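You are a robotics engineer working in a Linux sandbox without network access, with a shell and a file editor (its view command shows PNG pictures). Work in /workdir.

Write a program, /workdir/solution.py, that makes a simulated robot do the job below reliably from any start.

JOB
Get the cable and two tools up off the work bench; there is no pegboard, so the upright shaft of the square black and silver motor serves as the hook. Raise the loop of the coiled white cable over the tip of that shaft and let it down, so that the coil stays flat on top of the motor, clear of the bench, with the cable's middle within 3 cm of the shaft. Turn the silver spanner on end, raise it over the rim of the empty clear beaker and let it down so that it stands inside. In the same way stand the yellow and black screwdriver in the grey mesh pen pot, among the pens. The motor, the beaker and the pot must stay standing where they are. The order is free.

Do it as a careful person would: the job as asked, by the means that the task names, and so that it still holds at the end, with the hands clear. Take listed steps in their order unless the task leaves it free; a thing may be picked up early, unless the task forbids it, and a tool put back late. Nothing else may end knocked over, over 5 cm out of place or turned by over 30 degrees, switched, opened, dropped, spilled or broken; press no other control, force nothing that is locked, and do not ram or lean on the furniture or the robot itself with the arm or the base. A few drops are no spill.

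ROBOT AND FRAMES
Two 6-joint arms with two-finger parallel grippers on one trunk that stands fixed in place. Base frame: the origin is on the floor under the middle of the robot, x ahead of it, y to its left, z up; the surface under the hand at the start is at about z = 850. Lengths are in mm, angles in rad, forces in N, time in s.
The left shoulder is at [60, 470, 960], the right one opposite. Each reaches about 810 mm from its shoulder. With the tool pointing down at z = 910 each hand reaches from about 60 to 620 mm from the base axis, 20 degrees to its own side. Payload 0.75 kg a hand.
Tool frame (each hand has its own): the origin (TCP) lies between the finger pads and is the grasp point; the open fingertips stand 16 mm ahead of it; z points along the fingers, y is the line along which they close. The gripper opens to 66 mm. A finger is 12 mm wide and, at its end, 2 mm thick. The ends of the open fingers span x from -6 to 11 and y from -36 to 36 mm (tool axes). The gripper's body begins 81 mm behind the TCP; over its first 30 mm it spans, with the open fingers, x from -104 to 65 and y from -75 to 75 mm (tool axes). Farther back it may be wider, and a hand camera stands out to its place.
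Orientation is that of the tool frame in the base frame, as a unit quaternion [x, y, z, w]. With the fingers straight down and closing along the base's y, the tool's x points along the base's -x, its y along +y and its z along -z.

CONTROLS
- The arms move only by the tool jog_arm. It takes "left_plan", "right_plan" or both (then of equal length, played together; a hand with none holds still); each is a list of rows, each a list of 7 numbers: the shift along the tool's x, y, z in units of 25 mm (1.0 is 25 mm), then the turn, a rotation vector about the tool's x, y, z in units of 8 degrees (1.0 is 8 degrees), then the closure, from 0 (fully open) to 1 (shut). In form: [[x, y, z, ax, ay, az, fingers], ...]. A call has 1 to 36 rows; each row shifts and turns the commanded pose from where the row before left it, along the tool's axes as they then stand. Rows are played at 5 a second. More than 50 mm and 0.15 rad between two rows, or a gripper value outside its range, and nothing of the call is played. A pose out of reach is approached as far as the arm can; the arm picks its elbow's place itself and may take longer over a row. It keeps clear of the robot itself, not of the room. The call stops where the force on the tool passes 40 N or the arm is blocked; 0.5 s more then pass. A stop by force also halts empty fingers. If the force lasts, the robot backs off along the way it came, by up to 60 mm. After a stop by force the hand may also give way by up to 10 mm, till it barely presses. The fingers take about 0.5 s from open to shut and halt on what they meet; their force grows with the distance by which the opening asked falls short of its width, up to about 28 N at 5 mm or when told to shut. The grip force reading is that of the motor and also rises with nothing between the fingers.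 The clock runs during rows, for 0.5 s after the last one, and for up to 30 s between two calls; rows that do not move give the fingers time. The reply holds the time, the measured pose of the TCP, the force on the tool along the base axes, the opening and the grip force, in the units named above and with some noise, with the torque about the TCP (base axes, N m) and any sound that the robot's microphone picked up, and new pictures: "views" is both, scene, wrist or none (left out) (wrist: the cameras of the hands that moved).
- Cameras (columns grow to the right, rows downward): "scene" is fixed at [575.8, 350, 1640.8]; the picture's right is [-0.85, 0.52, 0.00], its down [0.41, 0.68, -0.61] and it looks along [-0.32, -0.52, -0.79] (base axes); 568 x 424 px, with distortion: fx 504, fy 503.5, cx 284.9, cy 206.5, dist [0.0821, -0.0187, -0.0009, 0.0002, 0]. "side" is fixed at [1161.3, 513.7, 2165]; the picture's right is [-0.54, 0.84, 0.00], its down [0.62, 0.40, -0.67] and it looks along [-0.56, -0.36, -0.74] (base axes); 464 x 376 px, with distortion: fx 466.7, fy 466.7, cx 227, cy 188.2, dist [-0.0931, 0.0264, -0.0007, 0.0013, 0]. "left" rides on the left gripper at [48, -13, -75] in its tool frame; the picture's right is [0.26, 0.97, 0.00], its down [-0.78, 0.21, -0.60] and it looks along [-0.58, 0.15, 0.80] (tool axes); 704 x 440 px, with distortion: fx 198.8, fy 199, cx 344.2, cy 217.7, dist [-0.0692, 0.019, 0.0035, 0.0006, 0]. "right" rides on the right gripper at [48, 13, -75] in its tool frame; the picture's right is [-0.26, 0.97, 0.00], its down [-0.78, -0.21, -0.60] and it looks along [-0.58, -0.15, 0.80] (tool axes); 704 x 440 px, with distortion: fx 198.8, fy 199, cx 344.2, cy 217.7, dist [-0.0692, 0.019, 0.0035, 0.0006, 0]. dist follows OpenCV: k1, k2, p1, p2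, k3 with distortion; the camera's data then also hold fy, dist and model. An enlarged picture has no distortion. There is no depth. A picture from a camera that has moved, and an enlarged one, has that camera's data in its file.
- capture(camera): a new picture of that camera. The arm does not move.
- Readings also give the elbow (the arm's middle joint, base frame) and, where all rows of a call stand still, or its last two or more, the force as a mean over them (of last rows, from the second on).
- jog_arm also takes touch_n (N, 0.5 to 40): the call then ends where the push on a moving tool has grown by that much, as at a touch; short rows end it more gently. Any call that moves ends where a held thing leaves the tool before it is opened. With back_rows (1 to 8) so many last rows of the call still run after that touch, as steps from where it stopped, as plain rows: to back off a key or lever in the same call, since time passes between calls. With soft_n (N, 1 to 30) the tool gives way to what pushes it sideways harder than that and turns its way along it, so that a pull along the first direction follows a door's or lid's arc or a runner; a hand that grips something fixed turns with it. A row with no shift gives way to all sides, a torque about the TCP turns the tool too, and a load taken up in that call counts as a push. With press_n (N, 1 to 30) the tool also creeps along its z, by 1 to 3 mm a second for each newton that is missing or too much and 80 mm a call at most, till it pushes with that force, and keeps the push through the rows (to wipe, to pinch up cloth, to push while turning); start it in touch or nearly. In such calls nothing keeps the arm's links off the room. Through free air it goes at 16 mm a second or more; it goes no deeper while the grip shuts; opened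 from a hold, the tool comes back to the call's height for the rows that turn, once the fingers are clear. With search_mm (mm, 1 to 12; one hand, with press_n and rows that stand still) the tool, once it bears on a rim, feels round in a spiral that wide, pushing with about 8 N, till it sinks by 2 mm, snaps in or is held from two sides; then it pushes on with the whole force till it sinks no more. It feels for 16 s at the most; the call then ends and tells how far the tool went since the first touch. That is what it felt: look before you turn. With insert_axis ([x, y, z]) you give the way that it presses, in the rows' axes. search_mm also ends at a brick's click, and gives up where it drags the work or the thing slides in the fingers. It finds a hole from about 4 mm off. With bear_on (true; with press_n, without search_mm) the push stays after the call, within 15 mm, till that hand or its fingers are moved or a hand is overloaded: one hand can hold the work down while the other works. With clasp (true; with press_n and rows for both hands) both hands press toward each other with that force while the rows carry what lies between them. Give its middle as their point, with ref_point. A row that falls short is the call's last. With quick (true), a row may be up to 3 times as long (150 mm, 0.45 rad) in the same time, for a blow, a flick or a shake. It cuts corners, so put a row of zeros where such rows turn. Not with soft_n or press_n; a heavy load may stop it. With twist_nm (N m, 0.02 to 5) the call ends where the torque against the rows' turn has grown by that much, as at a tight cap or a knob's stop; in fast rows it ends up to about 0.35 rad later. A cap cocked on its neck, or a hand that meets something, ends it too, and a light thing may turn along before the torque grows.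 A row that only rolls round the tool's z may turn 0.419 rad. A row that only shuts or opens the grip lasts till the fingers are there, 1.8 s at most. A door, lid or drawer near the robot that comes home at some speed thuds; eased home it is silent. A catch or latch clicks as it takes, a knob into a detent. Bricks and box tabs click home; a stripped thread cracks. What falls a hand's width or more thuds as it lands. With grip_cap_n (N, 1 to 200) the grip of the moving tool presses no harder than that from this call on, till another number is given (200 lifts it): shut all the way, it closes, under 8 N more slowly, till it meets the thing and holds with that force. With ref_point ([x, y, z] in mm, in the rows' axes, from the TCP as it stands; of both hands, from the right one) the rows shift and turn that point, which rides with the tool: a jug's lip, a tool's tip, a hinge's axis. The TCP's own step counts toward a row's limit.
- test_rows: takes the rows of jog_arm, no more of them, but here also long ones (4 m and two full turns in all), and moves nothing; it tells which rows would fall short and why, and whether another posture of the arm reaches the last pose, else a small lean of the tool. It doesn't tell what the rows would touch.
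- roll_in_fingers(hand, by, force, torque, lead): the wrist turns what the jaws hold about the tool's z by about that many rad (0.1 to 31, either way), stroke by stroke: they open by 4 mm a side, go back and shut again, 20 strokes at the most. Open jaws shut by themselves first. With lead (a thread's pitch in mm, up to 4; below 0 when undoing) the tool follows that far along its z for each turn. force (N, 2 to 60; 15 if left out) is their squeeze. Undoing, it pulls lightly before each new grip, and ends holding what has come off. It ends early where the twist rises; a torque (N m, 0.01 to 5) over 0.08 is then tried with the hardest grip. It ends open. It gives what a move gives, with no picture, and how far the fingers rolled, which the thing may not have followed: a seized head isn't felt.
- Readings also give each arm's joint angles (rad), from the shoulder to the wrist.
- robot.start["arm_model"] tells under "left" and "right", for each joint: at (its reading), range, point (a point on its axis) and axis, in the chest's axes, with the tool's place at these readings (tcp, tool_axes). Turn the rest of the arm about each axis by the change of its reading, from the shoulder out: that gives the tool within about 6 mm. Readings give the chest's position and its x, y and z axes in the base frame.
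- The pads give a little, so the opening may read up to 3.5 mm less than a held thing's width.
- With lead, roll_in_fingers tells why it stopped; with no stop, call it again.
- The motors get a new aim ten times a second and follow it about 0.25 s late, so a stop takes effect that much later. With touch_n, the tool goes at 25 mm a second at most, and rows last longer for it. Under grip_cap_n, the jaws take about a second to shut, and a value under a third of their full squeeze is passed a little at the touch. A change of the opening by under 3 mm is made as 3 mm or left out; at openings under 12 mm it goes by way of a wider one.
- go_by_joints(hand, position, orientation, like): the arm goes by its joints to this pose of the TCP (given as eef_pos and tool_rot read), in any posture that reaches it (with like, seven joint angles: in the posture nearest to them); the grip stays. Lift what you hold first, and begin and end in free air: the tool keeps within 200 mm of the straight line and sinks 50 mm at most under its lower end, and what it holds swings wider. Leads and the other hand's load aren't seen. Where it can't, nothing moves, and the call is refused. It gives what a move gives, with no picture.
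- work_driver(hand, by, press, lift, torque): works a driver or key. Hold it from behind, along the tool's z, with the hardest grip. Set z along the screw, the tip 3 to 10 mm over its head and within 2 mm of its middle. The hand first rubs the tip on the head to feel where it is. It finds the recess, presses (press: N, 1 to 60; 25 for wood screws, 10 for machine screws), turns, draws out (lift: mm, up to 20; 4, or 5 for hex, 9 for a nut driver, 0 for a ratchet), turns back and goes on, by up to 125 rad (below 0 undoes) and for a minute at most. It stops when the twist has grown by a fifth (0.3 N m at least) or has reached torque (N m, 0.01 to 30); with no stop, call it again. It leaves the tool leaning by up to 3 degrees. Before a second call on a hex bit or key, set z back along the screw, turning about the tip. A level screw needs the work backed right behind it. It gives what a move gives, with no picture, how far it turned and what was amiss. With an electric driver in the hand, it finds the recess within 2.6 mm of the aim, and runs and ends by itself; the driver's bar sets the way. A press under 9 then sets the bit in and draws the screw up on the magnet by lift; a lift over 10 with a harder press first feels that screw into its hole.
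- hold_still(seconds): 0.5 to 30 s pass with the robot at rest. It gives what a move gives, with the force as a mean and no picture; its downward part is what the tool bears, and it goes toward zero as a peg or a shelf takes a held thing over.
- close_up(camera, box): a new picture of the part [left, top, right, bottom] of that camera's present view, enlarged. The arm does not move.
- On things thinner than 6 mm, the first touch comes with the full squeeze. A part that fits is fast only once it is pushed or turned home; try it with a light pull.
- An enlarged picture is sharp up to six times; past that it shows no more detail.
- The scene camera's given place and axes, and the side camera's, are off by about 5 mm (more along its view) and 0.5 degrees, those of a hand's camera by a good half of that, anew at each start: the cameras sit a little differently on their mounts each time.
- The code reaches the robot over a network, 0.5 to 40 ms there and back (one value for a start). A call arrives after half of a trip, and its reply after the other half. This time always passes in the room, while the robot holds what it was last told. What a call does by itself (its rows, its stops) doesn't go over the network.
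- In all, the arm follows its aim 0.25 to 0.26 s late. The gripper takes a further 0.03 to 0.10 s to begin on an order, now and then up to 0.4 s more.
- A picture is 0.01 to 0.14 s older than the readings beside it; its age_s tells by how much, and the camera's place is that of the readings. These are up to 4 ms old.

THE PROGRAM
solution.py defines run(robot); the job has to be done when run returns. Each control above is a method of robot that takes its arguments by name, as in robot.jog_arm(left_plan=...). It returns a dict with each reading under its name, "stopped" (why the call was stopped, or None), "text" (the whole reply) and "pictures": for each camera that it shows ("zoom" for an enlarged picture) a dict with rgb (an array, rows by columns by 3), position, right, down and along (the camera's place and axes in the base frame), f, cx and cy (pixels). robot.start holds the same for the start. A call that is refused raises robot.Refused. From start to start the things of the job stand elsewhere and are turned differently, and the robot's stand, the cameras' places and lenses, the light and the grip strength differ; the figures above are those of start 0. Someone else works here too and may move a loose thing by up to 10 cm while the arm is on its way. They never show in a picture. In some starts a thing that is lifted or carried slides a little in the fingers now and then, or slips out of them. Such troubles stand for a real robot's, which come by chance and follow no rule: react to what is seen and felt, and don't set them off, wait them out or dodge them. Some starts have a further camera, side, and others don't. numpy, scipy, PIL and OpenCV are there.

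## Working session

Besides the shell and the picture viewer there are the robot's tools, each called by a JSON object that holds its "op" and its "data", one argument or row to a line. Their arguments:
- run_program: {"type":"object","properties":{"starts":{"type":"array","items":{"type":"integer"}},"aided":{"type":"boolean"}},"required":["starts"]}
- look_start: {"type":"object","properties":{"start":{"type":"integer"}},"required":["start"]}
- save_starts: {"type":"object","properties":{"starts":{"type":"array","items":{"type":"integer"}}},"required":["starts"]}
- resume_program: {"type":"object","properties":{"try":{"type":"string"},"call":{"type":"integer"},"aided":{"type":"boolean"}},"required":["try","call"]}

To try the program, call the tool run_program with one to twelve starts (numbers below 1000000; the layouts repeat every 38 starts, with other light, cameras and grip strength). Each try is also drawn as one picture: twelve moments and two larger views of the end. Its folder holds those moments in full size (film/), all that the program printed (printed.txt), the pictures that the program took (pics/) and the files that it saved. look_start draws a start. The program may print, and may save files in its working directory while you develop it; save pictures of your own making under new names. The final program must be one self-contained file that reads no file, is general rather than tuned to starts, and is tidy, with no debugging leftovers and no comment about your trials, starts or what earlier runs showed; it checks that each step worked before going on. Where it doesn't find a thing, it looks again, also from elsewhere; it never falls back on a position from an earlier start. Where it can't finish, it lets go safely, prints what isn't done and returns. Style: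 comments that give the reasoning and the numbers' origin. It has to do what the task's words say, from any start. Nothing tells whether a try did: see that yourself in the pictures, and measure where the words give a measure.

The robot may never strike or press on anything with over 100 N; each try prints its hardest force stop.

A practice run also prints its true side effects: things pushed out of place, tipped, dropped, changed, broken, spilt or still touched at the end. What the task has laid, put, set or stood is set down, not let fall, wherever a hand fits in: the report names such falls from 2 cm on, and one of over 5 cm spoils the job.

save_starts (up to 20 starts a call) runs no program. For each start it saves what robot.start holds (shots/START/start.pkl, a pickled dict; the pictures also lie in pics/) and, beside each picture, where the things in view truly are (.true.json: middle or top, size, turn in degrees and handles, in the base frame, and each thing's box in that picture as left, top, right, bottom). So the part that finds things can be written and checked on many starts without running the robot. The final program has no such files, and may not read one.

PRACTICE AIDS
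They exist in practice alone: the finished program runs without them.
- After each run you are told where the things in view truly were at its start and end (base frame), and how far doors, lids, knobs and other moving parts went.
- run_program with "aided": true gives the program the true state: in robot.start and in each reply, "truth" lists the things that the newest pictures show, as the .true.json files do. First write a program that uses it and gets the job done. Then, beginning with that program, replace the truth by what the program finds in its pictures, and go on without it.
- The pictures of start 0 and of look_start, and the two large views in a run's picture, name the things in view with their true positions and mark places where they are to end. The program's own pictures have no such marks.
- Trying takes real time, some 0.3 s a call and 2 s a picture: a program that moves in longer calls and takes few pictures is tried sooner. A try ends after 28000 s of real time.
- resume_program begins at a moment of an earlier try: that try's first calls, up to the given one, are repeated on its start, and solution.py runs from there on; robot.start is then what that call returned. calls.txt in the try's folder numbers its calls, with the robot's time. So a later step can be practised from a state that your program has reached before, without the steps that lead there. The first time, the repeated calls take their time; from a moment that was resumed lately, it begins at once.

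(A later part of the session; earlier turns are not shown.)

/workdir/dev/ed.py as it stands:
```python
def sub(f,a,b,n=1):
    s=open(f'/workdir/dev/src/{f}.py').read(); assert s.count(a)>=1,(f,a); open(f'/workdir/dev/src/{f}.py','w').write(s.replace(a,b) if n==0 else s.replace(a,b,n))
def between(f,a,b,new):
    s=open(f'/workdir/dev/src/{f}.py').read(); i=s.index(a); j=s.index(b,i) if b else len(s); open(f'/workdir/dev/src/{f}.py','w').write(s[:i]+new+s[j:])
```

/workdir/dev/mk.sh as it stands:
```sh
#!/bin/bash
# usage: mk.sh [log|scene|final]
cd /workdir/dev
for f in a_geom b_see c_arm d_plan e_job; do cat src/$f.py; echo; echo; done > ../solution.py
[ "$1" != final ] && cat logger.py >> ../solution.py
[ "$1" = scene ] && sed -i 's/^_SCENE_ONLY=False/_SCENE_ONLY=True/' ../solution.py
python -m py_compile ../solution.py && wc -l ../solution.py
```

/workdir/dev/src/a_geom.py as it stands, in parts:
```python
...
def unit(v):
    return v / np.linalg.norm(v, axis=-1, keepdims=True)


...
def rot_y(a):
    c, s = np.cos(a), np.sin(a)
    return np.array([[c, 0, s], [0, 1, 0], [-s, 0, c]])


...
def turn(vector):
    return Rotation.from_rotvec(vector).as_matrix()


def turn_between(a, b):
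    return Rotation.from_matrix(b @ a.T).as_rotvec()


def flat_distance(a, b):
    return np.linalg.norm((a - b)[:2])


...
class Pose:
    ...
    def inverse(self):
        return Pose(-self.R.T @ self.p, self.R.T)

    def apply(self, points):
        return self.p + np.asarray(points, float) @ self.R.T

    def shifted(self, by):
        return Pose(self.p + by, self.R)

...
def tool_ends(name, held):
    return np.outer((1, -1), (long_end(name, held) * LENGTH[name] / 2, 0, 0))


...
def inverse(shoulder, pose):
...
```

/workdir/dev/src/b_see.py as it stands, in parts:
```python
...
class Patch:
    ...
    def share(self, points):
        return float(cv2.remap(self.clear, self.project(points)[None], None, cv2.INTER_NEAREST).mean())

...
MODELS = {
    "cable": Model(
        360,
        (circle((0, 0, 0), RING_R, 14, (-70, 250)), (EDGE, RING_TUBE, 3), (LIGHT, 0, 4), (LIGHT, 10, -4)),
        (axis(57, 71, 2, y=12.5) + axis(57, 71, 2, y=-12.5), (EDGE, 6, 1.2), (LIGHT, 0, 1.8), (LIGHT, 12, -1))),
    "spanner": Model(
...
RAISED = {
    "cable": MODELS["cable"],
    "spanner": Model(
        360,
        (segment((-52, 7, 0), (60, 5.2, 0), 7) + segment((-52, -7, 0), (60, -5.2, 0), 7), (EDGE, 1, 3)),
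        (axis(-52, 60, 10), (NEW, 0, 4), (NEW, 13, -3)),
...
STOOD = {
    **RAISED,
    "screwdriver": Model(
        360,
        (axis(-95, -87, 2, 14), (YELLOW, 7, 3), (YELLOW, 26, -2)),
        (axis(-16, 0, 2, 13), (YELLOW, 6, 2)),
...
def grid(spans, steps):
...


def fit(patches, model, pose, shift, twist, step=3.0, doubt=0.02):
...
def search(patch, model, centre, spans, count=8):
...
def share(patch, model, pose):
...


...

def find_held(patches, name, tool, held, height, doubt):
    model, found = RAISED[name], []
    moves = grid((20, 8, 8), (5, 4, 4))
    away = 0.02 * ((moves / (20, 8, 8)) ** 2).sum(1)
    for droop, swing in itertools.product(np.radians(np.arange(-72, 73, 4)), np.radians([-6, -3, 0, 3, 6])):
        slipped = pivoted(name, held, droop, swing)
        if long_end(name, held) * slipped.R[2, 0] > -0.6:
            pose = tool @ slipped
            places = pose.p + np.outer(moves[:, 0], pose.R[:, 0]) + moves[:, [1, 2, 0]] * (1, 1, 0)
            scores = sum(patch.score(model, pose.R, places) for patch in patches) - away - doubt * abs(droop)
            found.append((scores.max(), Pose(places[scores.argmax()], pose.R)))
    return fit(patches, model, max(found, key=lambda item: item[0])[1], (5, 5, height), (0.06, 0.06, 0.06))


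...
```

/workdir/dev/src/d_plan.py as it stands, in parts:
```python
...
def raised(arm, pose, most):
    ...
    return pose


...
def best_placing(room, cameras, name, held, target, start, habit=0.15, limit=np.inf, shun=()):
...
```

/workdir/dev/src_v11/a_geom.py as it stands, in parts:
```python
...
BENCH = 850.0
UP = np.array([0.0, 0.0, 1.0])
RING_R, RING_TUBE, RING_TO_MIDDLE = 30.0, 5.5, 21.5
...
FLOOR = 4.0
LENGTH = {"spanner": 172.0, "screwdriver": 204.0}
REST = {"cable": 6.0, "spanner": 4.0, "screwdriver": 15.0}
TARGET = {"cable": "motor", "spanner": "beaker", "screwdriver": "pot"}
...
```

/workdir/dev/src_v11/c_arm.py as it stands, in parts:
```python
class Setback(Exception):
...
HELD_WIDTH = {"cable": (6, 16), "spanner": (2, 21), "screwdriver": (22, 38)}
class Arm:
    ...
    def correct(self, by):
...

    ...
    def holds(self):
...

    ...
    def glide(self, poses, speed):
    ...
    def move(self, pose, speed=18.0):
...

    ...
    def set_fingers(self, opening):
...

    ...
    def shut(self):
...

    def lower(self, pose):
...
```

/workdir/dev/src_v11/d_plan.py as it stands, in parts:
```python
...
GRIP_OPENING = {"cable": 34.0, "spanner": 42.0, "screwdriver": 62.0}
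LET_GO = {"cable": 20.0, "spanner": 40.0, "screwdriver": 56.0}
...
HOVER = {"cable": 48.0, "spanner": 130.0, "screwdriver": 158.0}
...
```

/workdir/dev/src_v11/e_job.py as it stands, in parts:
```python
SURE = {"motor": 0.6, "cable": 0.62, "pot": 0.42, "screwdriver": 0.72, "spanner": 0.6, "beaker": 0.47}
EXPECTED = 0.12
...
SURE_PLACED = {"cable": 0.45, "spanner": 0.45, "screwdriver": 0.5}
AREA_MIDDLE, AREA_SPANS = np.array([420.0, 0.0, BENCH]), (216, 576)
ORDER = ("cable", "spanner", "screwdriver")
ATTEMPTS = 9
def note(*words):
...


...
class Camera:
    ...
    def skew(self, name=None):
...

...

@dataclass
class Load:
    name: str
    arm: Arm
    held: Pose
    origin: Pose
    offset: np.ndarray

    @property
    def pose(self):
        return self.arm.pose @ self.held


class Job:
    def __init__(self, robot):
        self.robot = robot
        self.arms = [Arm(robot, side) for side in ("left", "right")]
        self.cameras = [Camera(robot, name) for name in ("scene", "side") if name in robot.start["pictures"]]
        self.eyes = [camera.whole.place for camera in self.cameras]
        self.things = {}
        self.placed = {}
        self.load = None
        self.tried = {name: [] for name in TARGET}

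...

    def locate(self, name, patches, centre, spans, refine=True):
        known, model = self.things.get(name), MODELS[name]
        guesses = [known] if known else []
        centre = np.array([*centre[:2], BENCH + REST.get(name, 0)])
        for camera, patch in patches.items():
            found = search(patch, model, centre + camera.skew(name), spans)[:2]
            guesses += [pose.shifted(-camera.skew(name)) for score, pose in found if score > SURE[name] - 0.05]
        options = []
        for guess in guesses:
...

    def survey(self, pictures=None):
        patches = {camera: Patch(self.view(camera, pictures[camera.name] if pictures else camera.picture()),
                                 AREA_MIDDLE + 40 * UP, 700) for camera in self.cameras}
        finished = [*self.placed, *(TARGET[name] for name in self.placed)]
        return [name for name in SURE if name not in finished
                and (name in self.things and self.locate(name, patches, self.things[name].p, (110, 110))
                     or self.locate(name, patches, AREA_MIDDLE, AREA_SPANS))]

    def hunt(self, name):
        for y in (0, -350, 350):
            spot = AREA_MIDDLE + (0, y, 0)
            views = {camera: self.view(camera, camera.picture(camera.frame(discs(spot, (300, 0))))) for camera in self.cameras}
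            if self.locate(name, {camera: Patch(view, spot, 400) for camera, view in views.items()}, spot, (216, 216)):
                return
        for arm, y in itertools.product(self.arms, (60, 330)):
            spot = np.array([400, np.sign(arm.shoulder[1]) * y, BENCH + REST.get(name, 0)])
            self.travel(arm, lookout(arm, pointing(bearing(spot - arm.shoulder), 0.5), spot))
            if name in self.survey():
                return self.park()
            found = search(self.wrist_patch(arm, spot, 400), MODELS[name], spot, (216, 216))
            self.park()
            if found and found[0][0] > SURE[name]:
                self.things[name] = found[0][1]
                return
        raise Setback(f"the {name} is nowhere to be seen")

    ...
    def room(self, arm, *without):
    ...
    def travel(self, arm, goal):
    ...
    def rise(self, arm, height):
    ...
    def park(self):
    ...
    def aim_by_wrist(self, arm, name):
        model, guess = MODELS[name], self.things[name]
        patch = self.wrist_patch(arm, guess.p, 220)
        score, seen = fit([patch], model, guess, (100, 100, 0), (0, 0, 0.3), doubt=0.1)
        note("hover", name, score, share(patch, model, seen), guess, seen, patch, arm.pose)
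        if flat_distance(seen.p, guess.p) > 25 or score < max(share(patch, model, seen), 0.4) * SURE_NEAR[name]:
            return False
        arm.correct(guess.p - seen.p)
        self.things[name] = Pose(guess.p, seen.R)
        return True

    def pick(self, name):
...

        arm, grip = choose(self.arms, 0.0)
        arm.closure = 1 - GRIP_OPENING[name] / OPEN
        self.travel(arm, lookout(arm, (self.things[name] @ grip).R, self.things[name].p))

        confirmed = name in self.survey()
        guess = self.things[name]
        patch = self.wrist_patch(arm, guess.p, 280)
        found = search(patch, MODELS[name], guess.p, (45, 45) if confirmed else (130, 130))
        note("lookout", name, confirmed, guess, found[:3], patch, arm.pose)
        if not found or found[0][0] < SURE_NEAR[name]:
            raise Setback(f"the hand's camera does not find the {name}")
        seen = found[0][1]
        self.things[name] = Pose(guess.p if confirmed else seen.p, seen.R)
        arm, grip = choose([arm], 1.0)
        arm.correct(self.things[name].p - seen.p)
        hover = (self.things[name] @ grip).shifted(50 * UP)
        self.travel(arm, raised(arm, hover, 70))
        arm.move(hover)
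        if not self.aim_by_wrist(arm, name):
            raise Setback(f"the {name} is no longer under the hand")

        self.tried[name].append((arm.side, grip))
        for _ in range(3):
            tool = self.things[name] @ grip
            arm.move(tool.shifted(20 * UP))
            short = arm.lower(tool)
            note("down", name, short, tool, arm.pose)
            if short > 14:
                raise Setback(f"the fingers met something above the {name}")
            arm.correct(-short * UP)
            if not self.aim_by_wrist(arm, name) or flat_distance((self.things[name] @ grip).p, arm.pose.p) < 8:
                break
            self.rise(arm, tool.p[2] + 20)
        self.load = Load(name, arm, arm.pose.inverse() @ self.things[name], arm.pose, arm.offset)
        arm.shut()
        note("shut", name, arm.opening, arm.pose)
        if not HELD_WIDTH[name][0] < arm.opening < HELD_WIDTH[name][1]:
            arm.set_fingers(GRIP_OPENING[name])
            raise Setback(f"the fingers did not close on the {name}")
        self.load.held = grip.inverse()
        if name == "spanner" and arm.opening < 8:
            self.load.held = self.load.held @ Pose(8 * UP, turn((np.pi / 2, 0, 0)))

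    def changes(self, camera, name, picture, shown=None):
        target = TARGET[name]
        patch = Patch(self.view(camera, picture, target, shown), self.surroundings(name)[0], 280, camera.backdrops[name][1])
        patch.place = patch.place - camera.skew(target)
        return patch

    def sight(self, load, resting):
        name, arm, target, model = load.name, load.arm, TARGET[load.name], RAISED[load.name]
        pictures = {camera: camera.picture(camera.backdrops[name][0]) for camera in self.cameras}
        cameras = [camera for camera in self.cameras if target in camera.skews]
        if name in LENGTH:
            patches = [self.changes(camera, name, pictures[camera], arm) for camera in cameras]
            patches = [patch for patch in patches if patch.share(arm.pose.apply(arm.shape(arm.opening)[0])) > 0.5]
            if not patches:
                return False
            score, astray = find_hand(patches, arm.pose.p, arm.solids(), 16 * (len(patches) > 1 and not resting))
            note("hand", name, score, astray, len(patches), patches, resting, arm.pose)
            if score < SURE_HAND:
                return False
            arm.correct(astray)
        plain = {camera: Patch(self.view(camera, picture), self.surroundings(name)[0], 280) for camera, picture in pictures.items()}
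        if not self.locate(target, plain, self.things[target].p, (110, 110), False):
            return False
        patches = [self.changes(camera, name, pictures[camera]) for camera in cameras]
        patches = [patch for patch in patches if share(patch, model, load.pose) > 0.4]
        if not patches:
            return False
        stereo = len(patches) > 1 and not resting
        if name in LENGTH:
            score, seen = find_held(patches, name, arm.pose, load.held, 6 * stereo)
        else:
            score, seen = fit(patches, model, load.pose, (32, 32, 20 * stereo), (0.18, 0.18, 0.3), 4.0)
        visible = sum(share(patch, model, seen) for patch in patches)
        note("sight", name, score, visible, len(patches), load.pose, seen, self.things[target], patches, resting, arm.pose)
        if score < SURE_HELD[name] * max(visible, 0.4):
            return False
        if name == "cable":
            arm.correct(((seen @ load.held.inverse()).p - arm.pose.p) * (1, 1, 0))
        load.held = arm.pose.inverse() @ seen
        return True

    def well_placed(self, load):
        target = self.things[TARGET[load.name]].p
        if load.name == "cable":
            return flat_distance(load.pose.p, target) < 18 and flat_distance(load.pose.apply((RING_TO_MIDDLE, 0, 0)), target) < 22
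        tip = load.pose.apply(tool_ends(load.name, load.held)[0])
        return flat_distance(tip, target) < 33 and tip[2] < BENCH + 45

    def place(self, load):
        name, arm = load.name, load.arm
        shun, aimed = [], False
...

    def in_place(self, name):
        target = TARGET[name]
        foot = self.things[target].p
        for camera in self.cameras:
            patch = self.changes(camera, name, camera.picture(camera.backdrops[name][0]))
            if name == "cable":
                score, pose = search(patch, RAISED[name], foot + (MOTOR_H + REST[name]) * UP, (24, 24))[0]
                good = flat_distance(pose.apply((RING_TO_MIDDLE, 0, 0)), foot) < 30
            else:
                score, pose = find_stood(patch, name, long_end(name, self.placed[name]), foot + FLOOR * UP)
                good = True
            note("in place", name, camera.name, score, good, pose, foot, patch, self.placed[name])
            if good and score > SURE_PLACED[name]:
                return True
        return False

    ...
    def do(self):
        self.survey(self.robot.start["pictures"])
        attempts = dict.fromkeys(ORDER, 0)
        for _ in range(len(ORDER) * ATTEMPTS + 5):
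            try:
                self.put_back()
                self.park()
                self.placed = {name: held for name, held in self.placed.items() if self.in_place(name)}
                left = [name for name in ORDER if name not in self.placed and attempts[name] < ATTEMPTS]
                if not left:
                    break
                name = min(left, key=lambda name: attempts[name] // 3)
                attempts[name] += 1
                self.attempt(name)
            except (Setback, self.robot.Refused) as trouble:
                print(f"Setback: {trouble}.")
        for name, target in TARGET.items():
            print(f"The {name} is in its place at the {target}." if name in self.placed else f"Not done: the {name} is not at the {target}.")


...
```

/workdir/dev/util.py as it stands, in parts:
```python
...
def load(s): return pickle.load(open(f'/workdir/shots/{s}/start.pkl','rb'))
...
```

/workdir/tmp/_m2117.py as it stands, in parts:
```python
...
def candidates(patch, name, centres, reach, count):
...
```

```bash
cd /workdir/dev; python - <<'E'
from ed import *
between('b_see','def find_held(','    moves = grid((20','''def find_held(patches, name, tool, held, resting):
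    model, doubt = (STOOD[name], 0.8) if resting else (RAISED[name], 0.2)
    height = 6 * (len(patches) > 1 and not resting)
    found = []
''')
between('e_job','SURE = {','AREA_MIDDLE','''SURE = {"motor": 0.6, "cable": 0.62, "pot": 0.42, "screwdriver": 0.72, "spanner": 0.6, "spanner on edge": 0.74, "beaker": 0.47}
EXPECTED = 0.12
SURE_NEAR = {"cable": 0.62, "spanner": 0.33, "spanner on edge": 0.5, "screwdriver": 0.6}
SURE_HAND = 0.3
SURE_HELD = {"cable": 0.45, "spanner": 0.5, "screwdriver": 0.5}
SURE_PLACED = {"cable": 0.45, "spanner": 0.45, "screwdriver": 0.6}
''')
between('e_job','@dataclass\nclass Load','    @property','''@dataclass
class Load:
    name: str
    arm: Arm
    origin: Pose
    offset: np.ndarray
    grip: Pose
    held: Pose
    ray: np.ndarray = None
    returns: int = 0

''')
sub('e_job','        self.things = {}\n','        self.things = {}\n        self.looks = {name: name for pair in TARGET.items() for name in pair}\n')
between('e_job','    def locate(','    def survey(','''    def candidates(self, name, look, patches, centre, spans):
        model, sure = MODELS[look], SURE[look]
        known = self.things.get(name) if look == self.looks[name] else None
        guesses = [known] if known else []
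        centre = np.array([*centre[:2], BENCH + REST.get(name, 0)])
        for camera, patch in patches.items():
            found = search(patch, model, centre + camera.skew(name), spans)[:2]
            guesses += [pose.shifted(-camera.skew(name)) for score, pose in found if score > sure - 0.05]
        for guess in guesses:
            support, sightings = EXPECTED * (guess is known), {}
            for camera, patch in patches.items():
                window = 8 if guess is known and name in camera.skews else 25 if camera.skews else 45
                twist = (0, 0, 0.1 if model.period else 0)
                score, pose = fit([patch], model, guess.shifted(camera.skew(name)), (window, window, 0), twist)
                visible = share(patch, model, pose)
                note("locate", name, camera.name, guess is known, score, visible, pose, look)
                support += score - sure * visible
                if score > (max(visible, 0.4) * (sure - EXPECTED) if guess is known else sure):
                    sightings[camera] = pose
            if sightings:
                yield support, look, guess is known, sightings

    def locate(self, name, patches, centre, spans, refine=True):
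        looks = [name, "spanner on edge"] if name == "spanner" and self.tried[name] else [name]
        options = [option for look in looks for option in self.candidates(name, look, patches, centre, spans)]
        if not options:
            return False
        _, self.looks[name], unmoved, sightings = max(options, key=lambda option: option[0])
        if refine or not unmoved:
            place = np.mean([pose.p - camera.skew(name) for camera, pose in sightings.items()], 0)
            self.things[name] = Pose(place, next(iter(sightings.values())).R)
            for camera, pose in sightings.items():
                camera.skews[name] = pose.p - place
        return True

''')
sub('e_job','return [name for name in SURE if name not in finished','return [name for name in EASIEST_FIRST if name not in finished')
sub('e_job','ORDER = (','EASIEST_FIRST = ("motor", "cable", "pot", "screwdriver", "spanner", "beaker")\nORDER = (')
sub('e_job','''MODELS[name], spot, (216, 216))
            self.park()
            if found and found[0][0] > SURE[name]:''','''MODELS[self.looks[name]], spot, (216, 216))
            self.park()
            if found and found[0][0] > SURE[self.looks[name]]:''')
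sub('e_job','model, guess = MODELS[name], self.things[name]','model, guess = MODELS[self.looks[name]], self.things[name]')
sub('e_job','0.4) * SURE_NEAR[name]','0.4) * SURE_NEAR[self.looks[name]]')
sub('e_job','found = search(patch, MODELS[name], guess.p,','found = search(patch, MODELS[self.looks[name]], guess.p,')
sub('e_job','found[0][0] < SURE_NEAR[name]','found[0][0] < SURE_NEAR[self.looks[name]]')
between('e_job','            if not self.aim_by_wrist(arm, name) or flat','    def changes(','''            if not self.aim_by_wrist(arm, name):
                raise Setback(f"the {name} is not between the fingers")
            if flat_distance((self.things[name] @ grip).p, arm.pose.p) < 8:
                break
            self.rise(arm, tool.p[2] + 20)
        held = grip.inverse()
        self.load = load = Load(name, arm, arm.pose, arm.offset, held, held)
        arm.shut()
        note("shut", name, arm.opening, arm.pose)
        if not HELD_WIDTH[name][0] < arm.opening < HELD_WIDTH[name][1]:
            arm.set_fingers(GRIP_OPENING[name])
            raise Setback(f"the fingers did not close on the {name}")
        if name == "screwdriver":
            load.grip = load.held = held @ Pose(-3.5 * UP, rot_y(0.08))
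        elif name == "spanner" and arm.opening < 8:
            load.grip = load.held = held @ Pose(8 * UP, turn((np.pi / 2, 0, 0)))

''')
sub('e_job','''        if name in LENGTH:
            patches = [self.changes''','''        if name in LENGTH and not resting:
            patches = [self.changes''')
sub('e_job','16 * (len(patches) > 1 and not resting))','16 * (len(patches) > 1))')
between('e_job','        stereo = len(patches) > 1','    def in_place(','''        if name in LENGTH:
            score, seen = find_held(patches, name, arm.pose, load.held if resting else load.grip, resting)
        else:
            score, seen = fit(patches, model, load.pose, (32, 32, 20 * (len(patches) > 1 and not resting)), (0.18, 0.18, 0.3), 4.0)
        visible = sum(share(patch, model, seen) for patch in patches)
        note("sight", name, score, visible, len(patches), load.pose, seen, self.things[target], patches, resting, arm.pose)
        if score < SURE_HELD[name] * max(visible, 0.4):
            return False
        if name == "cable":
            arm.correct(((seen @ load.held.inverse()).p - arm.pose.p) * (1, 1, 0))
        elif resting and seen.R[:, 0] @ load.pose.R[:, 0] > np.cos(0.2):
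            return True
        load.held = arm.pose.inverse() @ seen
        ray = UP if len(patches) > 1 else patches[0].place - seen.p
        load.ray = ray / ray[2]
        return True

    def well_placed(self, load):
        target = self.things[TARGET[load.name]].p
        if load.name == "cable":
            return flat_distance(load.pose.p, target) < 18 and flat_distance(load.pose.apply((RING_TO_MIDDLE, 0, 0)), target) < 22
        return flat_distance(load.pose.apply(tool_ends(load.name, load.held)[0]), target) < 28

    def place(self, load):
        name, arm = load.name, load.arm
        shun, aimed = [], False
        self.rise(arm, arm.pose.p[2] + 130)
        arm.correct(-arm.offset)
        for _ in range(10):
            if not arm.holds():
                raise Setback("it slipped out of the fingers")
            placing = best_placing(self.room(arm, name), self.eyes, name, load.held, self.things[TARGET[name]], arm.pose,
                                   habit=3.0 if aimed else 0.15, shun=shun)
            if placing is None:
                raise Setback("the hand cannot bring it there")
            near = (flat_distance(arm.pose.p, placing.above.p) < 15
                    and np.linalg.norm(turn_between(arm.pose.R, placing.above.R)) < 0.14)
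            self.travel(arm, placing.above)
            if not (aimed and near):
                aimed = self.sight(load, False)
                if not aimed:
                    shun.append(placing.above.R)
                continue
            short = arm.lower(placing.down)
            note("lowered", name, short, placing.down, arm.pose)
            if -30 < short < (16 if name == "cable" else 30):
                arm.correct(-short * load.ray)
                self.sight(load, True)
                if arm.holds() and self.well_placed(load):
                    return self.let_go(load, placing)
            elif name in LENGTH and abs(RIM_H - FLOOR - short) < 25:
                arm.correct((RIM_H - FLOOR - short) * load.ray)
            self.rise(arm, placing.above.p[2])
            aimed = False
        raise Setback("it could not be brought into place")

    def let_go(self, load, placing):
        arm = load.arm
        if load.name == "screwdriver":
            rim = self.things["pot"].p + 36 * unit(placing.home.p - placing.down.p)
            home = arm.pose.shifted((rim - load.pose.apply((9, 0, 0))) * (1, 1, 0))
            arm.move(home.shifted(12 * UP), 8)
            arm.lower(home)
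            note("leant", load.name, home, arm.pose)
        self.things[load.name] = load.pose
        self.placed[load.name] = load.held
        arm.set_fingers(LET_GO[load.name])
        arm.glide([arm.pose.shifted(placing.away.p - placing.home.p)], 10)
        self.rise(arm, arm.pose.p[2] + 90)

    def put_back(self, load):
        arm, name = load.arm, load.name
        if not arm.holds():
            if flat_distance(load.pose.p, self.things[TARGET[name]].p) < 50 and load.pose.p[2] > BENCH + 50:
                self.placed.setdefault(name, load.held)
            return
        load.returns += 1
        if load.returns <= 3:
            if flat_distance(arm.pose.p, load.origin.p) > 40 or np.linalg.norm(turn_between(arm.pose.R, load.origin.R)) > 0.3:
                self.rise(arm, BENCH + 80 + HOVER[name] * (1 + (name != "cable")))
                self.travel(arm, raised(arm, load.origin, 130))
            arm.correct(load.offset - arm.offset)
            arm.move(load.origin.shifted(40 * UP))
            arm.lower(load.origin)
        elif load.returns == 4:
            arm.lower(arm.pose.shifted((load.origin.p - arm.pose.p) * UP))
        arm.set_fingers(GRIP_OPENING[name])

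''')
sub('e_job','''                self.put_back()
''','''                if self.load:
                    self.put_back(self.load)
                    self.load = None
''')
sub('e_job','range(len(ORDER) * ATTEMPTS + 5)','range(2 * len(ORDER) * ATTEMPTS)')
E
sed -i 's/^ORDER = .*/ORDER = ("screwdriver",)/' src/e_job.py; ./mk.sh log; sed -i 's/^ORDER = .*/ORDER = ("cable", "spanner", "screwdriver")/' src/e_job.py
```

```text
1319 ../solution.py
```

{"op": "run_program", "data": {
  "starts": [10,12,22,26,31,34,4,5],
  "aided": true
}}

```text
start 10: the program ran to its end; ended at 99 s after 45 calls; force stops 0; side effects: none; picture: runs/012_start10/film.png
truly, at the start (base frame, mm): coiled cable middle [251.0, -50.0, 857.0], turned -90.0 degrees; servo motor middle [479.0, -109.0, 897.0], turned -80.0 degrees; spanner middle [304.0, -268.0, 854.0], turned -95.0 degrees; beaker top [388.0, -207.0, 854.0], turned -84.0 degrees; cross screwdriver middle [280.0, 304.0, 865.0], turned -124.0 degrees; pen pot top [378.0, 98.0, 854.0], turned -9.0 degrees; lab beaker middle [388.0, -205.0, 897.0], turned -84.0 degrees; ballpoint pen middle [350.0, 102.0, 924.0], turned -9.0 degrees; turntable switch middle [522.0, -230.0, 905.0], turned to -25.0 degrees (shut -25.0, open 25.0); ballpoint pen middle [388.0, 72.0, 924.0], turned -8.0 degrees; ballpoint pen middle [396.0, 120.0, 924.0], turned -9.0 degrees; pen pot middle [378.0, 98.0, 899.0], turned -9.0 degrees; speed dial middle [528.0, -380.0, 910.0], turned to -50.0 degrees (shut -50.0, open 50.0); reset button middle [630.0, -115.0, 899.0], slid to -0.0 (shut 0.0, open 4.0); wooden ball middle [517.0, 99.0, 879.0], turned -90.0 degrees; blue ball middle [517.0, 175.0, 882.0], turned -90.0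 degrees
truly, at the end (base frame, mm): coiled cable middle [251.0, -50.0, 857.0], turned -90.0 degrees; servo motor middle [479.0, -109.0, 897.0], turned -80.0 degrees; spanner middle [304.0, -268.0, 854.0], turned -95.0 degrees; beaker top [388.0, -207.0, 854.0], turned -84.0 degrees; cross screwdriver middle [409.0, 79.0, 956.0], turned 170.0 degrees; pen pot top [383.0, 95.0, 854.0], turned -9.0 degrees; lab beaker middle [388.0, -205.0, 897.0], turned -84.0 degrees; ballpoint pen middle [355.0, 100.0, 924.0], turned -9.0 degrees; ballpoint pen middle [401.0, 117.0, 924.0], turned -10.0 degrees; hex key middle [325.0, -500.0, 853.0], turned -90.0 degrees; ballpoint pen middle [393.0, 69.0, 924.0], turned -9.0 degrees; pen pot middle [383.0, 95.0, 899.0], turned -9.0 degrees; jar lid middle [290.0, 630.0, 949.0], turned -90.0 degrees; turntable switch middle [522.0, -230.0, 905.0], turned to -25.0 degrees (shut -25.0, open 25.0); speed dial middle [528.0, -380.0, 910.0], turned to -50.0 degrees (shut -50.0, open 50.0); red ball middle [517.0, 251.0, 884.0], turned -90.0 degrees
truly, parts that move: turntable switch turns from -25 (shut) to 25 (open) degrees: -25 at the start, -25 to -25 on the way, -25 at the end; speed dial turns from -50 (shut) to 50 (open) degrees: -50 at the start, -50 to -50 on the way, -50 at the end; reset button slides from 0 (shut) to 4 (open) mm: -0 at the start, -0 to -0 on the way, -0 at the end; turntable platter turns from 0 (shut) to 360 (open) degrees: 0 at the start, 0 to 0 on the way, 0 at the end; roll timer switch turns from -25 (shut) to 25 (open) degrees: -25 at the start, -25 to -25 on the way, -25 at the end; bench scale tare button slides from 0 (shut) to 2 (open) mm: -0 at the start, -0 to -0 on the way, -0 at the end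; grey bench drawer slides from 0 (shut) to 330 (open) mm: 0 at the start, 0 to 0 on the way, 0 at the end
Not done: the cable is not at the motor.
Not done: the spanner is not at the beaker.
The screwdriver is in its place at the pot.

start 12: the program ran to its end; ended at 138 s after 68 calls; force stops 0; side effects: none; picture: runs/012_start12/film.png
truly, at the start (base frame, mm): coiled cable middle [247.0, -74.0, 857.0], turned -90.0 degrees; servo motor middle [345.0, -101.0, 897.0], turned -142.0 degrees; spanner middle [333.0, -312.0, 854.0], turned -88.0 degrees; beaker top [437.0, -234.0, 854.0], turned -124.0 degrees; cross screwdriver middle [312.0, 211.0, 865.0], turned -30.0 degrees; pen pot top [390.0, 43.0, 854.0], turned -135.0 degrees; ballpoint pen middle [363.0, 50.0, 924.0], turned -135.0 degrees; ballpoint pen middle [397.0, 16.0, 924.0], turned -136.0 degrees; ballpoint pen middle [410.0, 63.0, 924.0], turned -135.0 degrees; pen pot middle [390.0, 43.0, 899.0], turned -135.0 degrees; wooden ball middle [500.0, 99.0, 879.0], turned -90.0 degrees; blue ball middle [500.0, 175.0, 882.0], turned -90.0 degrees; lab beaker middle [438.0, -233.0, 897.0], turned -124.0 degrees; red ball middle [500.0, 251.0, 884.0], turned -90.0 degrees; ball tray middle [538.0, 175.0, 863.0], turned -90.0 degrees; turntable switch middle [522.0, -230.0, 905.0], turned to -25.0 degrees (shut -25.0, open 25.0)
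truly, at the end (base frame, mm): coiled cable middle [247.0, -74.0, 857.0], turned -90.0 degrees; servo motor middle [345.0, -101.0, 897.0], turned -142.0 degrees; spanner middle [333.0, -312.0, 854.0], turned -88.0 degrees; beaker top [437.0, -234.0, 854.0], turned -124.0 degrees; cross screwdriver middle [368.0, 18.0, 954.0], turned 63.0 degrees; pen pot top [390.0, 43.0, 854.0], turned -135.0 degrees; lab beaker middle [438.0, -233.0, 897.0], turned -124.0 degrees; ballpoint pen middle [362.0, 49.0, 924.0], turned -134.0 degrees; hex key middle [308.0, -500.0, 853.0], turned -90.0 degrees; ballpoint pen middle [411.0, 61.0, 924.0], turned -133.0 degrees; jar lid middle [290.0, 630.0, 949.0], turned -90.0 degrees; red ball middle [500.0, 251.0, 884.0], turned -90.0 degrees; pen pot middle [390.0, 43.0, 899.0], turned -135.0 degrees; ballpoint pen middle [397.0, 16.0, 924.0], turned -135.0 degrees; turntable switch middle [522.0, -230.0, 905.0], turned to -25.0 degrees (shut -25.0, open 25.0); blue ball middle [500.0, 175.0, 882.0], turned -90.0 degrees
truly, parts that move: turntable switch turns from -25 (shut) to 25 (open) degrees: -25 at the start, -25 to -25 on the way, -25 at the end; speed dial turns from -50 (shut) to 50 (open) degrees: -50 at the start, -50 to -50 on the way, -50 at the end; grey bench drawer slides from 0 (shut) to 330 (open) mm: 0 at the start, 0 to 0 on the way, 0 at the end; bench scale tare button slides from 0 (shut) to 2 (open) mm: -0 at the start, -0 to -0 on the way, -0 at the end; roll timer switch turns from -25 (shut) to 25 (open) degrees: -25 at the start, -25 to -25 on the way, -25 at the end
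Setback: the screwdriver is no longer under the hand.
Not done: the cable is not at the motor.
Not done: the spanner is not at the beaker.
The screwdriver is in its place at the pot.

start 22: the program ran to its end; ended at 140 s after 65 calls; force stops 0; side effects: none; picture: runs/012_start22/film.png
truly, at the start (base frame, mm): coiled cable middle [348.0, -60.0, 857.0], turned -90.0 degrees; servo motor middle [533.0, 21.0, 897.0], turned 82.0 degrees; spanner middle [281.0, -264.0, 854.0], turned 30.0 degrees; cross screwdriver middle [358.0, 333.0, 865.0], turned -88.0 degrees; pen pot top [350.0, 72.0, 854.0], turned -44.0 degrees; ballpoint pen middle [330.0, 92.0, 924.0], turned -44.0 degrees; ballpoint pen middle [377.0, 79.0, 924.0], turned -45.0 degrees; ballpoint pen middle [343.0, 45.0, 924.0], turned -44.0 degrees; pen pot middle [350.0, 72.0, 899.0], turned -44.0 degrees; lab beaker middle [476.0, -168.0, 897.0], turned 120.0 degrees; wooden ball middle [552.0, 143.0, 879.0], turned -90.0 degrees; blue ball middle [552.0, 219.0, 882.0], turned -90.0 degrees; turntable switch middle [522.0, -230.0, 905.0], turned to -25.0 degrees (shut -25.0, open 25.0); red ball middle [552.0, 295.0, 884.0], turned -90.0 degrees; ball tray middle [590.0, 219.0, 863.0], turned -90.0 degrees; grey bench drawer middle [421.0, 236.0, 724.0], slid to 0.0 (shut 0.0, open 330.0)
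truly, at the end (base frame, mm): coiled cable middle [348.0, -60.0, 857.0], turned -90.0 degrees; servo motor middle [533.0, 21.0, 897.0], turned 82.0 degrees; spanner middle [281.0, -264.0, 854.0], turned 30.0 degrees; beaker top [475.0, -166.0, 854.0], turned 120.0 degrees; cross screwdriver middle [365.0, 37.0, 956.0], turned 124.0 degrees; pen pot top [353.0, 65.0, 854.0], turned -42.0 degrees; ballpoint pen middle [332.0, 84.0, 924.0], turned -42.0 degrees; ballpoint pen middle [380.0, 74.0, 924.0], turned -42.0 degrees; hex key middle [360.0, -456.0, 853.0], turned -90.0 degrees; ballpoint pen middle [347.0, 37.0, 924.0], turned -41.0 degrees; pen pot middle [353.0, 65.0, 899.0], turned -42.0 degrees; jar lid middle [290.0, 630.0, 949.0], turned -90.0 degrees; lab beaker middle [476.0, -168.0, 897.0], turned 120.0 degrees; turntable switch middle [522.0, -230.0, 905.0], turned to -25.0 degrees (shut -25.0, open 25.0); speed dial middle [528.0, -380.0, 910.0], turned to -50.0 degrees (shut -50.0, open 50.0); bead jar middle [290.0, 630.0, 901.0], turned -90.0 degrees
truly, parts that move: turntable switch turns from -25 (shut) to 25 (open) degrees: -25 at the start, -25 to -25 on the way, -25 at the end; grey bench drawer slides from 0 (shut) to 330 (open) mm: 0 at the start, 0 to 0 on the way, 0 at the end; roll timer switch turns from -25 (shut) to 25 (open) degrees: -25 at the start, -25 to -25 on the way, -25 at the end; reset button slides from 0 (shut) to 4 (open) mm: -0 at the start, -0 to -0 on the way, -0 at the end; speed dial turns from -50 (shut) to 50 (open) degrees: -50 at the start, -50 to -50 on the way, -50 at the end; bench scale tare button slides from 0 (shut) to 2 (open) mm: -0 at the start, -0 to -0 on the way, -0 at the end
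Setback: the screwdriver is no longer under the hand.
Not done: the cable is not at the motor.
Not done: the spanner is not at the beaker.
The screwdriver is in its place at the pot.

start 26: the program ran to its end; ended at 182 s after 92 calls; force stops 0; side effects: none; picture: runs/012_start26/film.png
truly, at the start (base frame, mm): coiled cable middle [290.0, -78.0, 857.0], turned -90.0 degrees; servo motor middle [516.0, -38.0, 897.0], turned 85.0 degrees; spanner middle [316.0, -291.0, 854.0], turned -88.0 degrees; beaker top [407.0, -219.0, 854.0], turned -162.0 degrees; cross screwdriver middle [309.0, 114.0, 865.0], turned -108.0 degrees; pen pot top [435.0, 103.0, 854.0], turned -95.0 degrees; ballpoint pen middle [410.0, 91.0, 924.0], turned -94.0 degrees; lab beaker middle [409.0, -218.0, 897.0], turned -162.0 degrees; ballpoint pen middle [437.0, 131.0, 924.0], turned -95.0 degrees; ballpoint pen middle [458.0, 87.0, 924.0], turned -95.0 degrees; pen pot middle [435.0, 103.0, 899.0], turned -95.0 degrees; turntable switch middle [522.0, -280.0, 905.0], turned to -25.0 degrees (shut -25.0, open 25.0); speed dial middle [528.0, -430.0, 910.0], turned to -50.0 degrees (shut -50.0, open 50.0); wooden ball middle [552.0, 92.0, 879.0], turned -90.0 degrees; blue ball middle [552.0, 168.0, 882.0], turned -90.0 degrees; reset button middle [630.0, -165.0, 899.0], slid to -0.0 (shut 0.0, open 4.0)
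truly, at the end (base frame, mm): coiled cable middle [290.0, -78.0, 857.0], turned -90.0 degrees; servo motor middle [516.0, -38.0, 897.0], turned 85.0 degrees; spanner middle [316.0, -291.0, 854.0], turned -88.0 degrees; beaker top [407.0, -219.0, 854.0], turned -162.0 degrees; cross screwdriver middle [470.0, 123.0, 955.0], turned -104.0 degrees; pen pot top [438.0, 104.0, 854.0], turned -93.0 degrees; lab beaker middle [409.0, -218.0, 897.0], turned -162.0 degrees; jar lid middle [290.0, 580.0, 949.0], turned -90.0 degrees; ballpoint pen middle [439.0, 132.0, 924.0], turned -94.0 degrees; ballpoint pen middle [413.0, 92.0, 924.0], turned -93.0 degrees; bead jar middle [290.0, 580.0, 901.0], turned -90.0 degrees; hex key middle [360.0, -507.0, 853.0], turned -90.0 degrees; pen pot middle [438.0, 104.0, 899.0], turned -93.0 degrees; ballpoint pen middle [461.0, 89.0, 924.0], turned -94.0 degrees; turntable switch middle [522.0, -280.0, 905.0], turned to -25.0 degrees (shut -25.0, open 25.0); bench scale tare button middle [514.0, 345.0, 869.0], slid to -0.0 (shut 0.0, open 2.0)
truly, parts that move: turntable switch turns from -25 (shut) to 25 (open) degrees: -25 at the start, -25 to -25 on the way, -25 at the end; speed dial turns from -50 (shut) to 50 (open) degrees: -50 at the start, -50 to -50 on the way, -50 at the end; reset button slides from 0 (shut) to 4 (open) mm: -0 at the start, -0 to -0 on the way, -0 at the end; roll timer switch turns from -25 (shut) to 25 (open) degrees: -25 at the start, -25 to -25 on the way, -25 at the end; bench scale tare button slides from 0 (shut) to 2 (open) mm: -0 at the start, -0 to -0 on the way, -0 at the end
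Setback: the left arm was stopped in row 11 (left hand): the held thing left the tool; the commanded pose is now the measured one.
Setback: the left arm was stopped in row 10 (left hand): the held thing left the tool; the commanded pose is now the measured one.
Not done: the cable is not at the motor.
Not done: the spanner is not at the beaker.
The screwdriver is in its place at the pot.

start 31: the program ran to its end; ended at 102 s after 47 calls; force stops 0; side effects: none; picture: runs/012_start31/film.png
truly, at the start (base frame, mm): coiled cable middle [468.0, -77.0, 857.0], turned -90.0 degrees; servo motor middle [571.0, -23.0, 897.0], turned 131.0 degrees; spanner middle [376.0, -242.0, 854.0], turned 69.0 degrees; beaker top [504.0, -290.0, 854.0], turned 34.0 degrees; cross screwdriver middle [364.0, 247.0, 865.0], turned 136.0 degrees; pen pot top [370.0, 99.0, 854.0], turned 70.0 degrees; ballpoint pen middle [360.0, 73.0, 924.0], turned 70.0 degrees; ballpoint pen middle [352.0, 121.0, 924.0], turned 69.0 degrees; ballpoint pen middle [398.0, 104.0, 924.0], turned 70.0 degrees; pen pot middle [370.0, 99.0, 899.0], turned 70.0 degrees; lab beaker middle [503.0, -291.0, 897.0], turned 34.0 degrees; wooden ball middle [565.0, 99.0, 879.0], turned -90.0 degrees; turntable switch middle [572.0, -230.0, 905.0], turned to -25.0 degrees (shut -25.0, open 25.0); blue ball middle [565.0, 175.0, 882.0], turned -90.0 degrees; red ball middle [565.0, 251.0, 884.0], turned -90.0 degrees; speed dial middle [578.0, -380.0, 910.0], turned to -50.0 degrees (shut -50.0, open 50.0)
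truly, at the end (base frame, mm): coiled cable middle [468.0, -77.0, 857.0], turned -90.0 degrees; servo motor middle [571.0, -23.0, 897.0], turned 131.0 degrees; spanner middle [376.0, -242.0, 854.0], turned 69.0 degrees; beaker top [504.0, -290.0, 854.0], turned 34.0 degrees; cross screwdriver middle [382.0, 133.0, 954.0], turned -122.0 degrees; pen pot top [371.0, 101.0, 854.0], turned 68.0 degrees; ballpoint pen middle [353.0, 123.0, 924.0], turned 68.0 degrees; ballpoint pen middle [361.0, 75.0, 924.0], turned 68.0 degrees; ballpoint pen middle [399.0, 104.0, 924.0], turned 69.0 degrees; pen pot middle [371.0, 101.0, 899.0], turned 68.0 degrees; hex key middle [373.0, -500.0, 853.0], turned -90.0 degrees; lab beaker middle [503.0, -291.0, 897.0], turned 34.0 degrees
truly, parts that move: turntable switch turns from -25 (shut) to 25 (open) degrees: -25 at the start, -25 to -25 on the way, -25 at the end; speed dial turns from -50 (shut) to 50 (open) degrees: -50 at the start, -50 to -50 on the way, -50 at the end; bench scale tare button slides from 0 (shut) to 2 (open) mm: -0 at the start, -0 to -0 on the way, -0 at the end; grey bench drawer slides from 0 (shut) to 330 (open) mm: 0 at the start, 0 to 0 on the way, 0 at the end
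Not done: the cable is not at the motor.
Not done: the spanner is not at the beaker.
The screwdriver is in its place at the pot.

start 34: the program ran to its end; ended at 138 s after 67 calls; force stops 0; side effects: none; picture: runs/012_start34/film.png
truly, at the start (base frame, mm): coiled cable middle [271.0, -85.0, 857.0], turned -90.0 degrees; servo motor middle [384.0, -88.0, 897.0], turned -176.0 degrees; spanner middle [344.0, -265.0, 854.0], turned -114.0 degrees; beaker top [386.0, -448.0, 854.0], turned 115.0 degrees; cross screwdriver middle [275.0, 178.0, 865.0], turned -78.0 degrees; pen pot top [483.0, -65.0, 854.0], turned 104.0 degrees; ballpoint pen middle [456.0, -57.0, 924.0], turned 103.0 degrees; ballpoint pen middle [503.0, -46.0, 924.0], turned 104.0 degrees; wooden ball middle [482.0, 49.0, 879.0], turned -90.0 degrees; ballpoint pen middle [490.0, -93.0, 924.0], turned 104.0 degrees; pen pot middle [483.0, -65.0, 899.0], turned 104.0 degrees; blue ball middle [482.0, 125.0, 882.0], turned -90.0 degrees; red ball middle [482.0, 201.0, 884.0], turned -90.0 degrees; ball tray middle [520.0, 125.0, 863.0], turned -90.0 degrees; steel ball middle [558.0, 125.0, 874.0], turned -90.0 degrees; turntable switch middle [522.0, -280.0, 905.0], turned to -25.0 degrees (shut -25.0, open 25.0)
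truly, at the end (base frame, mm): coiled cable middle [271.0, -85.0, 857.0], turned -90.0 degrees; servo motor middle [384.0, -88.0, 897.0], turned -176.0 degrees; spanner middle [344.0, -265.0, 854.0], turned -114.0 degrees; beaker top [386.0, -448.0, 854.0], turned 115.0 degrees; cross screwdriver middle [513.0, -68.0, 955.0], turned 179.0 degrees; pen pot top [483.0, -65.0, 854.0], turned 104.0 degrees; jar lid middle [290.0, 580.0, 949.0], turned -90.0 degrees; lab beaker middle [387.0, -450.0, 897.0], turned 115.0 degrees; bead jar middle [290.0, 580.0, 901.0], turned -90.0 degrees; red ball middle [482.0, 201.0, 884.0], turned -90.0 degrees; hex key middle [290.0, -550.0, 853.0], turned -90.0 degrees; turntable switch middle [522.0, -280.0, 905.0], turned to -25.0 degrees (shut -25.0, open 25.0); bench scale tare button middle [514.0, 345.0, 869.0], slid to -0.0 (shut 0.0, open 2.0); blue ball middle [482.0, 125.0, 882.0], turned -90.0 degrees; ballpoint pen middle [457.0, -55.0, 923.0], turned 91.0 degrees; ballpoint pen middle [489.0, -92.0, 924.0], turned 104.0 degrees
truly, parts that move: turntable switch turns from -25 (shut) to 25 (open) degrees: -25 at the start, -25 to -25 on the way, -25 at the end; speed dial turns from -50 (shut) to 50 (open) degrees: -50 at the start, -50 to -50 on the way, -50 at the end; bench scale tare button slides from 0 (shut) to 2 (open) mm: -0 at the start, -0 to -0 on the way, -0 at the end; grey bench drawer slides from 0 (shut) to 330 (open) mm: 0 at the start, 0 to 0 on the way, 0 at the end; roll timer switch turns from -25 (shut) to 25 (open) degrees: -25 at the start, -25 to -25 on the way, -25 at the end; reset button slides from 0 (shut) to 4 (open) mm: -0 at the start, -0 to -0 on the way, -0 at the end
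Setback: the screwdriver is no longer under the hand.
Not done: the cable is not at the motor.
Not done: the spanner is not at the beaker.
The screwdriver is in its place at the pot.

start 4: the program ran to its end; ended at 506 s after 257 calls; force stops 0; side effects: none; picture: runs/012_start4/film.png
truly, at the start (base frame, mm): coiled cable middle [321.0, -82.0, 857.0], turned -90.0 degrees; servo motor middle [416.0, -63.0, 897.0], turned -176.0 degrees; spanner middle [367.0, -288.0, 854.0], turned -128.0 degrees; beaker top [497.0, -345.0, 854.0], turned -72.0 degrees; cross screwdriver middle [420.0, 138.0, 865.0], turned -141.0 degrees; pen pot top [531.0, -54.0, 854.0], turned 98.0 degrees; ballpoint pen middle [505.0, -43.0, 924.0], turned 98.0 degrees; ballpoint pen middle [535.0, -82.0, 924.0], turned 98.0 degrees; ballpoint pen middle [553.0, -37.0, 924.0], turned 98.0 degrees; pen pot middle [531.0, -54.0, 899.0], turned 98.0 degrees; wooden ball middle [567.0, 49.0, 879.0], turned -90.0 degrees; blue ball middle [567.0, 125.0, 882.0], turned -90.0 degrees; lab beaker middle [496.0, -343.0, 897.0], turned -72.0 degrees; red ball middle [567.0, 201.0, 884.0], turned -90.0 degrees; ball tray middle [605.0, 125.0, 863.0], turned -90.0 degrees; turntable switch middle [572.0, -280.0, 905.0], turned to -25.0 degrees (shut -25.0, open 25.0)
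truly, at the end (base frame, mm): coiled cable middle [321.0, -82.0, 857.0], turned -90.0 degrees; servo motor middle [416.0, -63.0, 897.0], turned -176.0 degrees; spanner middle [367.0, -288.0, 854.0], turned -128.0 degrees; beaker top [497.0, -345.0, 854.0], turned -72.0 degrees; cross screwdriver middle [414.0, 152.0, 858.0], turned -153.0 degrees; pen pot top [531.0, -54.0, 854.0], turned 98.0 degrees; jar lid middle [340.0, 580.0, 949.0], turned -90.0 degrees; lab beaker middle [496.0, -343.0, 897.0], turned -72.0 degrees; bead jar middle [340.0, 580.0, 901.0], turned -90.0 degrees; hex key middle [375.0, -550.0, 853.0], turned -90.0 degrees; turntable switch middle [572.0, -280.0, 905.0], turned to -25.0 degrees (shut -25.0, open 25.0); chequered calibration board middle [470.0, 580.0, 913.0], turned -90.0 degrees
truly, parts that move: turntable switch turns from -25 (shut) to 25 (open) degrees: -25 at the start, -25 to -25 on the way, -25 at the end; speed dial turns from -50 (shut) to 50 (open) degrees: -50 at the start, -50 to -50 on the way, -50 at the end; bench scale tare button slides from 0 (shut) to 2 (open) mm: -0 at the start, -0 to -0 on the way, -0 at the end; grey bench drawer slides from 0 (shut) to 330 (open) mm: 0 at the start, 0 to 0 on the way, 0 at the end
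Setback: the hand cannot bring it there.
Setback: the hand cannot bring it there.
Setback: the hand cannot bring it there.
Setback: the hand cannot bring it there.
Setback: the hand cannot bring it there.
Setback: the left arm was stopped in row 9 (left hand): the held thing left the tool; the commanded pose is now the measured one.
Setback: the hand cannot bring it there.
Setback: the hand cannot bring it there.
Setback: the hand cannot bring it there.
Not done: the cable is not at the motor.
Not done: the spanner is not at the beaker.
Not done: the screwdriver is not at the pot.

start 5: the program ran to its end; ended at 154 s after 70 calls; force stops 0; side effects: none; picture: runs/012_start5/film.png
truly, at the start (base frame, mm): coiled cable middle [337.0, 4.0, 857.0], turned -90.0 degrees; servo motor middle [355.0, -112.0, 897.0], turned 1.0 degrees; spanner middle [275.0, -165.0, 854.0], turned -104.0 degrees; beaker top [406.0, -212.0, 854.0], turned -106.0 degrees; cross screwdriver middle [257.0, 230.0, 865.0], turned -92.0 degrees; pen pot top [353.0, 186.0, 854.0], turned 0.0 degrees; ballpoint pen middle [325.0, 186.0, 924.0], turned 0.0 degrees; ballpoint pen middle [367.0, 162.0, 924.0], turned 0.0 degrees; ballpoint pen middle [367.0, 210.0, 924.0], turned -1.0 degrees; pen pot middle [353.0, 186.0, 899.0], turned 0.0 degrees; lab beaker middle [406.0, -210.0, 897.0], turned -106.0 degrees; wooden ball middle [502.0, 149.0, 879.0], turned -90.0 degrees; blue ball middle [502.0, 225.0, 882.0], turned -90.0 degrees; turntable switch middle [522.0, -180.0, 905.0], turned to -25.0 degrees (shut -25.0, open 25.0); red ball middle [502.0, 301.0, 884.0], turned -90.0 degrees; ball tray middle [540.0, 225.0, 863.0], turned -90.0 degrees
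truly, at the end (base frame, mm): coiled cable middle [337.0, 4.0, 857.0], turned -90.0 degrees; servo motor middle [355.0, -112.0, 897.0], turned 1.0 degrees; spanner middle [275.0, -165.0, 854.0], turned -104.0 degrees; beaker top [406.0, -212.0, 854.0], turned -106.0 degrees; cross screwdriver middle [385.0, 183.0, 954.0], turned 165.0 degrees; pen pot top [353.0, 186.0, 854.0], turned 0.0 degrees; ballpoint pen middle [325.0, 185.0, 924.0], turned 0.0 degrees; ballpoint pen middle [367.0, 210.0, 924.0], turned -1.0 degrees; ballpoint pen middle [366.0, 161.0, 924.0], turned 0.0 degrees; pen pot middle [353.0, 186.0, 899.0], turned 0.0 degrees; lab beaker middle [406.0, -210.0, 897.0], turned -106.0 degrees; hex key middle [310.0, -450.0, 853.0], turned -90.0 degrees; red ball middle [502.0, 301.0, 884.0], turned -90.0 degrees; speed dial middle [528.0, -330.0, 910.0], turned to -50.0 degrees (shut -50.0, open 50.0); blue ball middle [502.0, 225.0, 882.0], turned -90.0 degrees; turntable switch middle [522.0, -180.0, 905.0], turned to -25.0 degrees (shut -25.0, open 25.0)
truly, parts that move: turntable switch turns from -25 (shut) to 25 (open) degrees: -25 at the start, -25 to -25 on the way, -25 at the end; speed dial turns from -50 (shut) to 50 (open) degrees: -50 at the start, -50 to -50 on the way, -50 at the end; reset button slides from 0 (shut) to 4 (open) mm: -0 at the start, -0 to -0 on the way, -0 at the end; bench scale tare button slides from 0 (shut) to 2 (open) mm: -0 at the start, -0 to -0 on the way, -0 at the end
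Setback: the left arm was stopped in row 11 (left hand): the held thing left the tool; the commanded pose is now the measured one.
Not done: the cable is not at the motor.
Not done: the spanner is not at the beaker.
The screwdriver is in its place at the pot.
```

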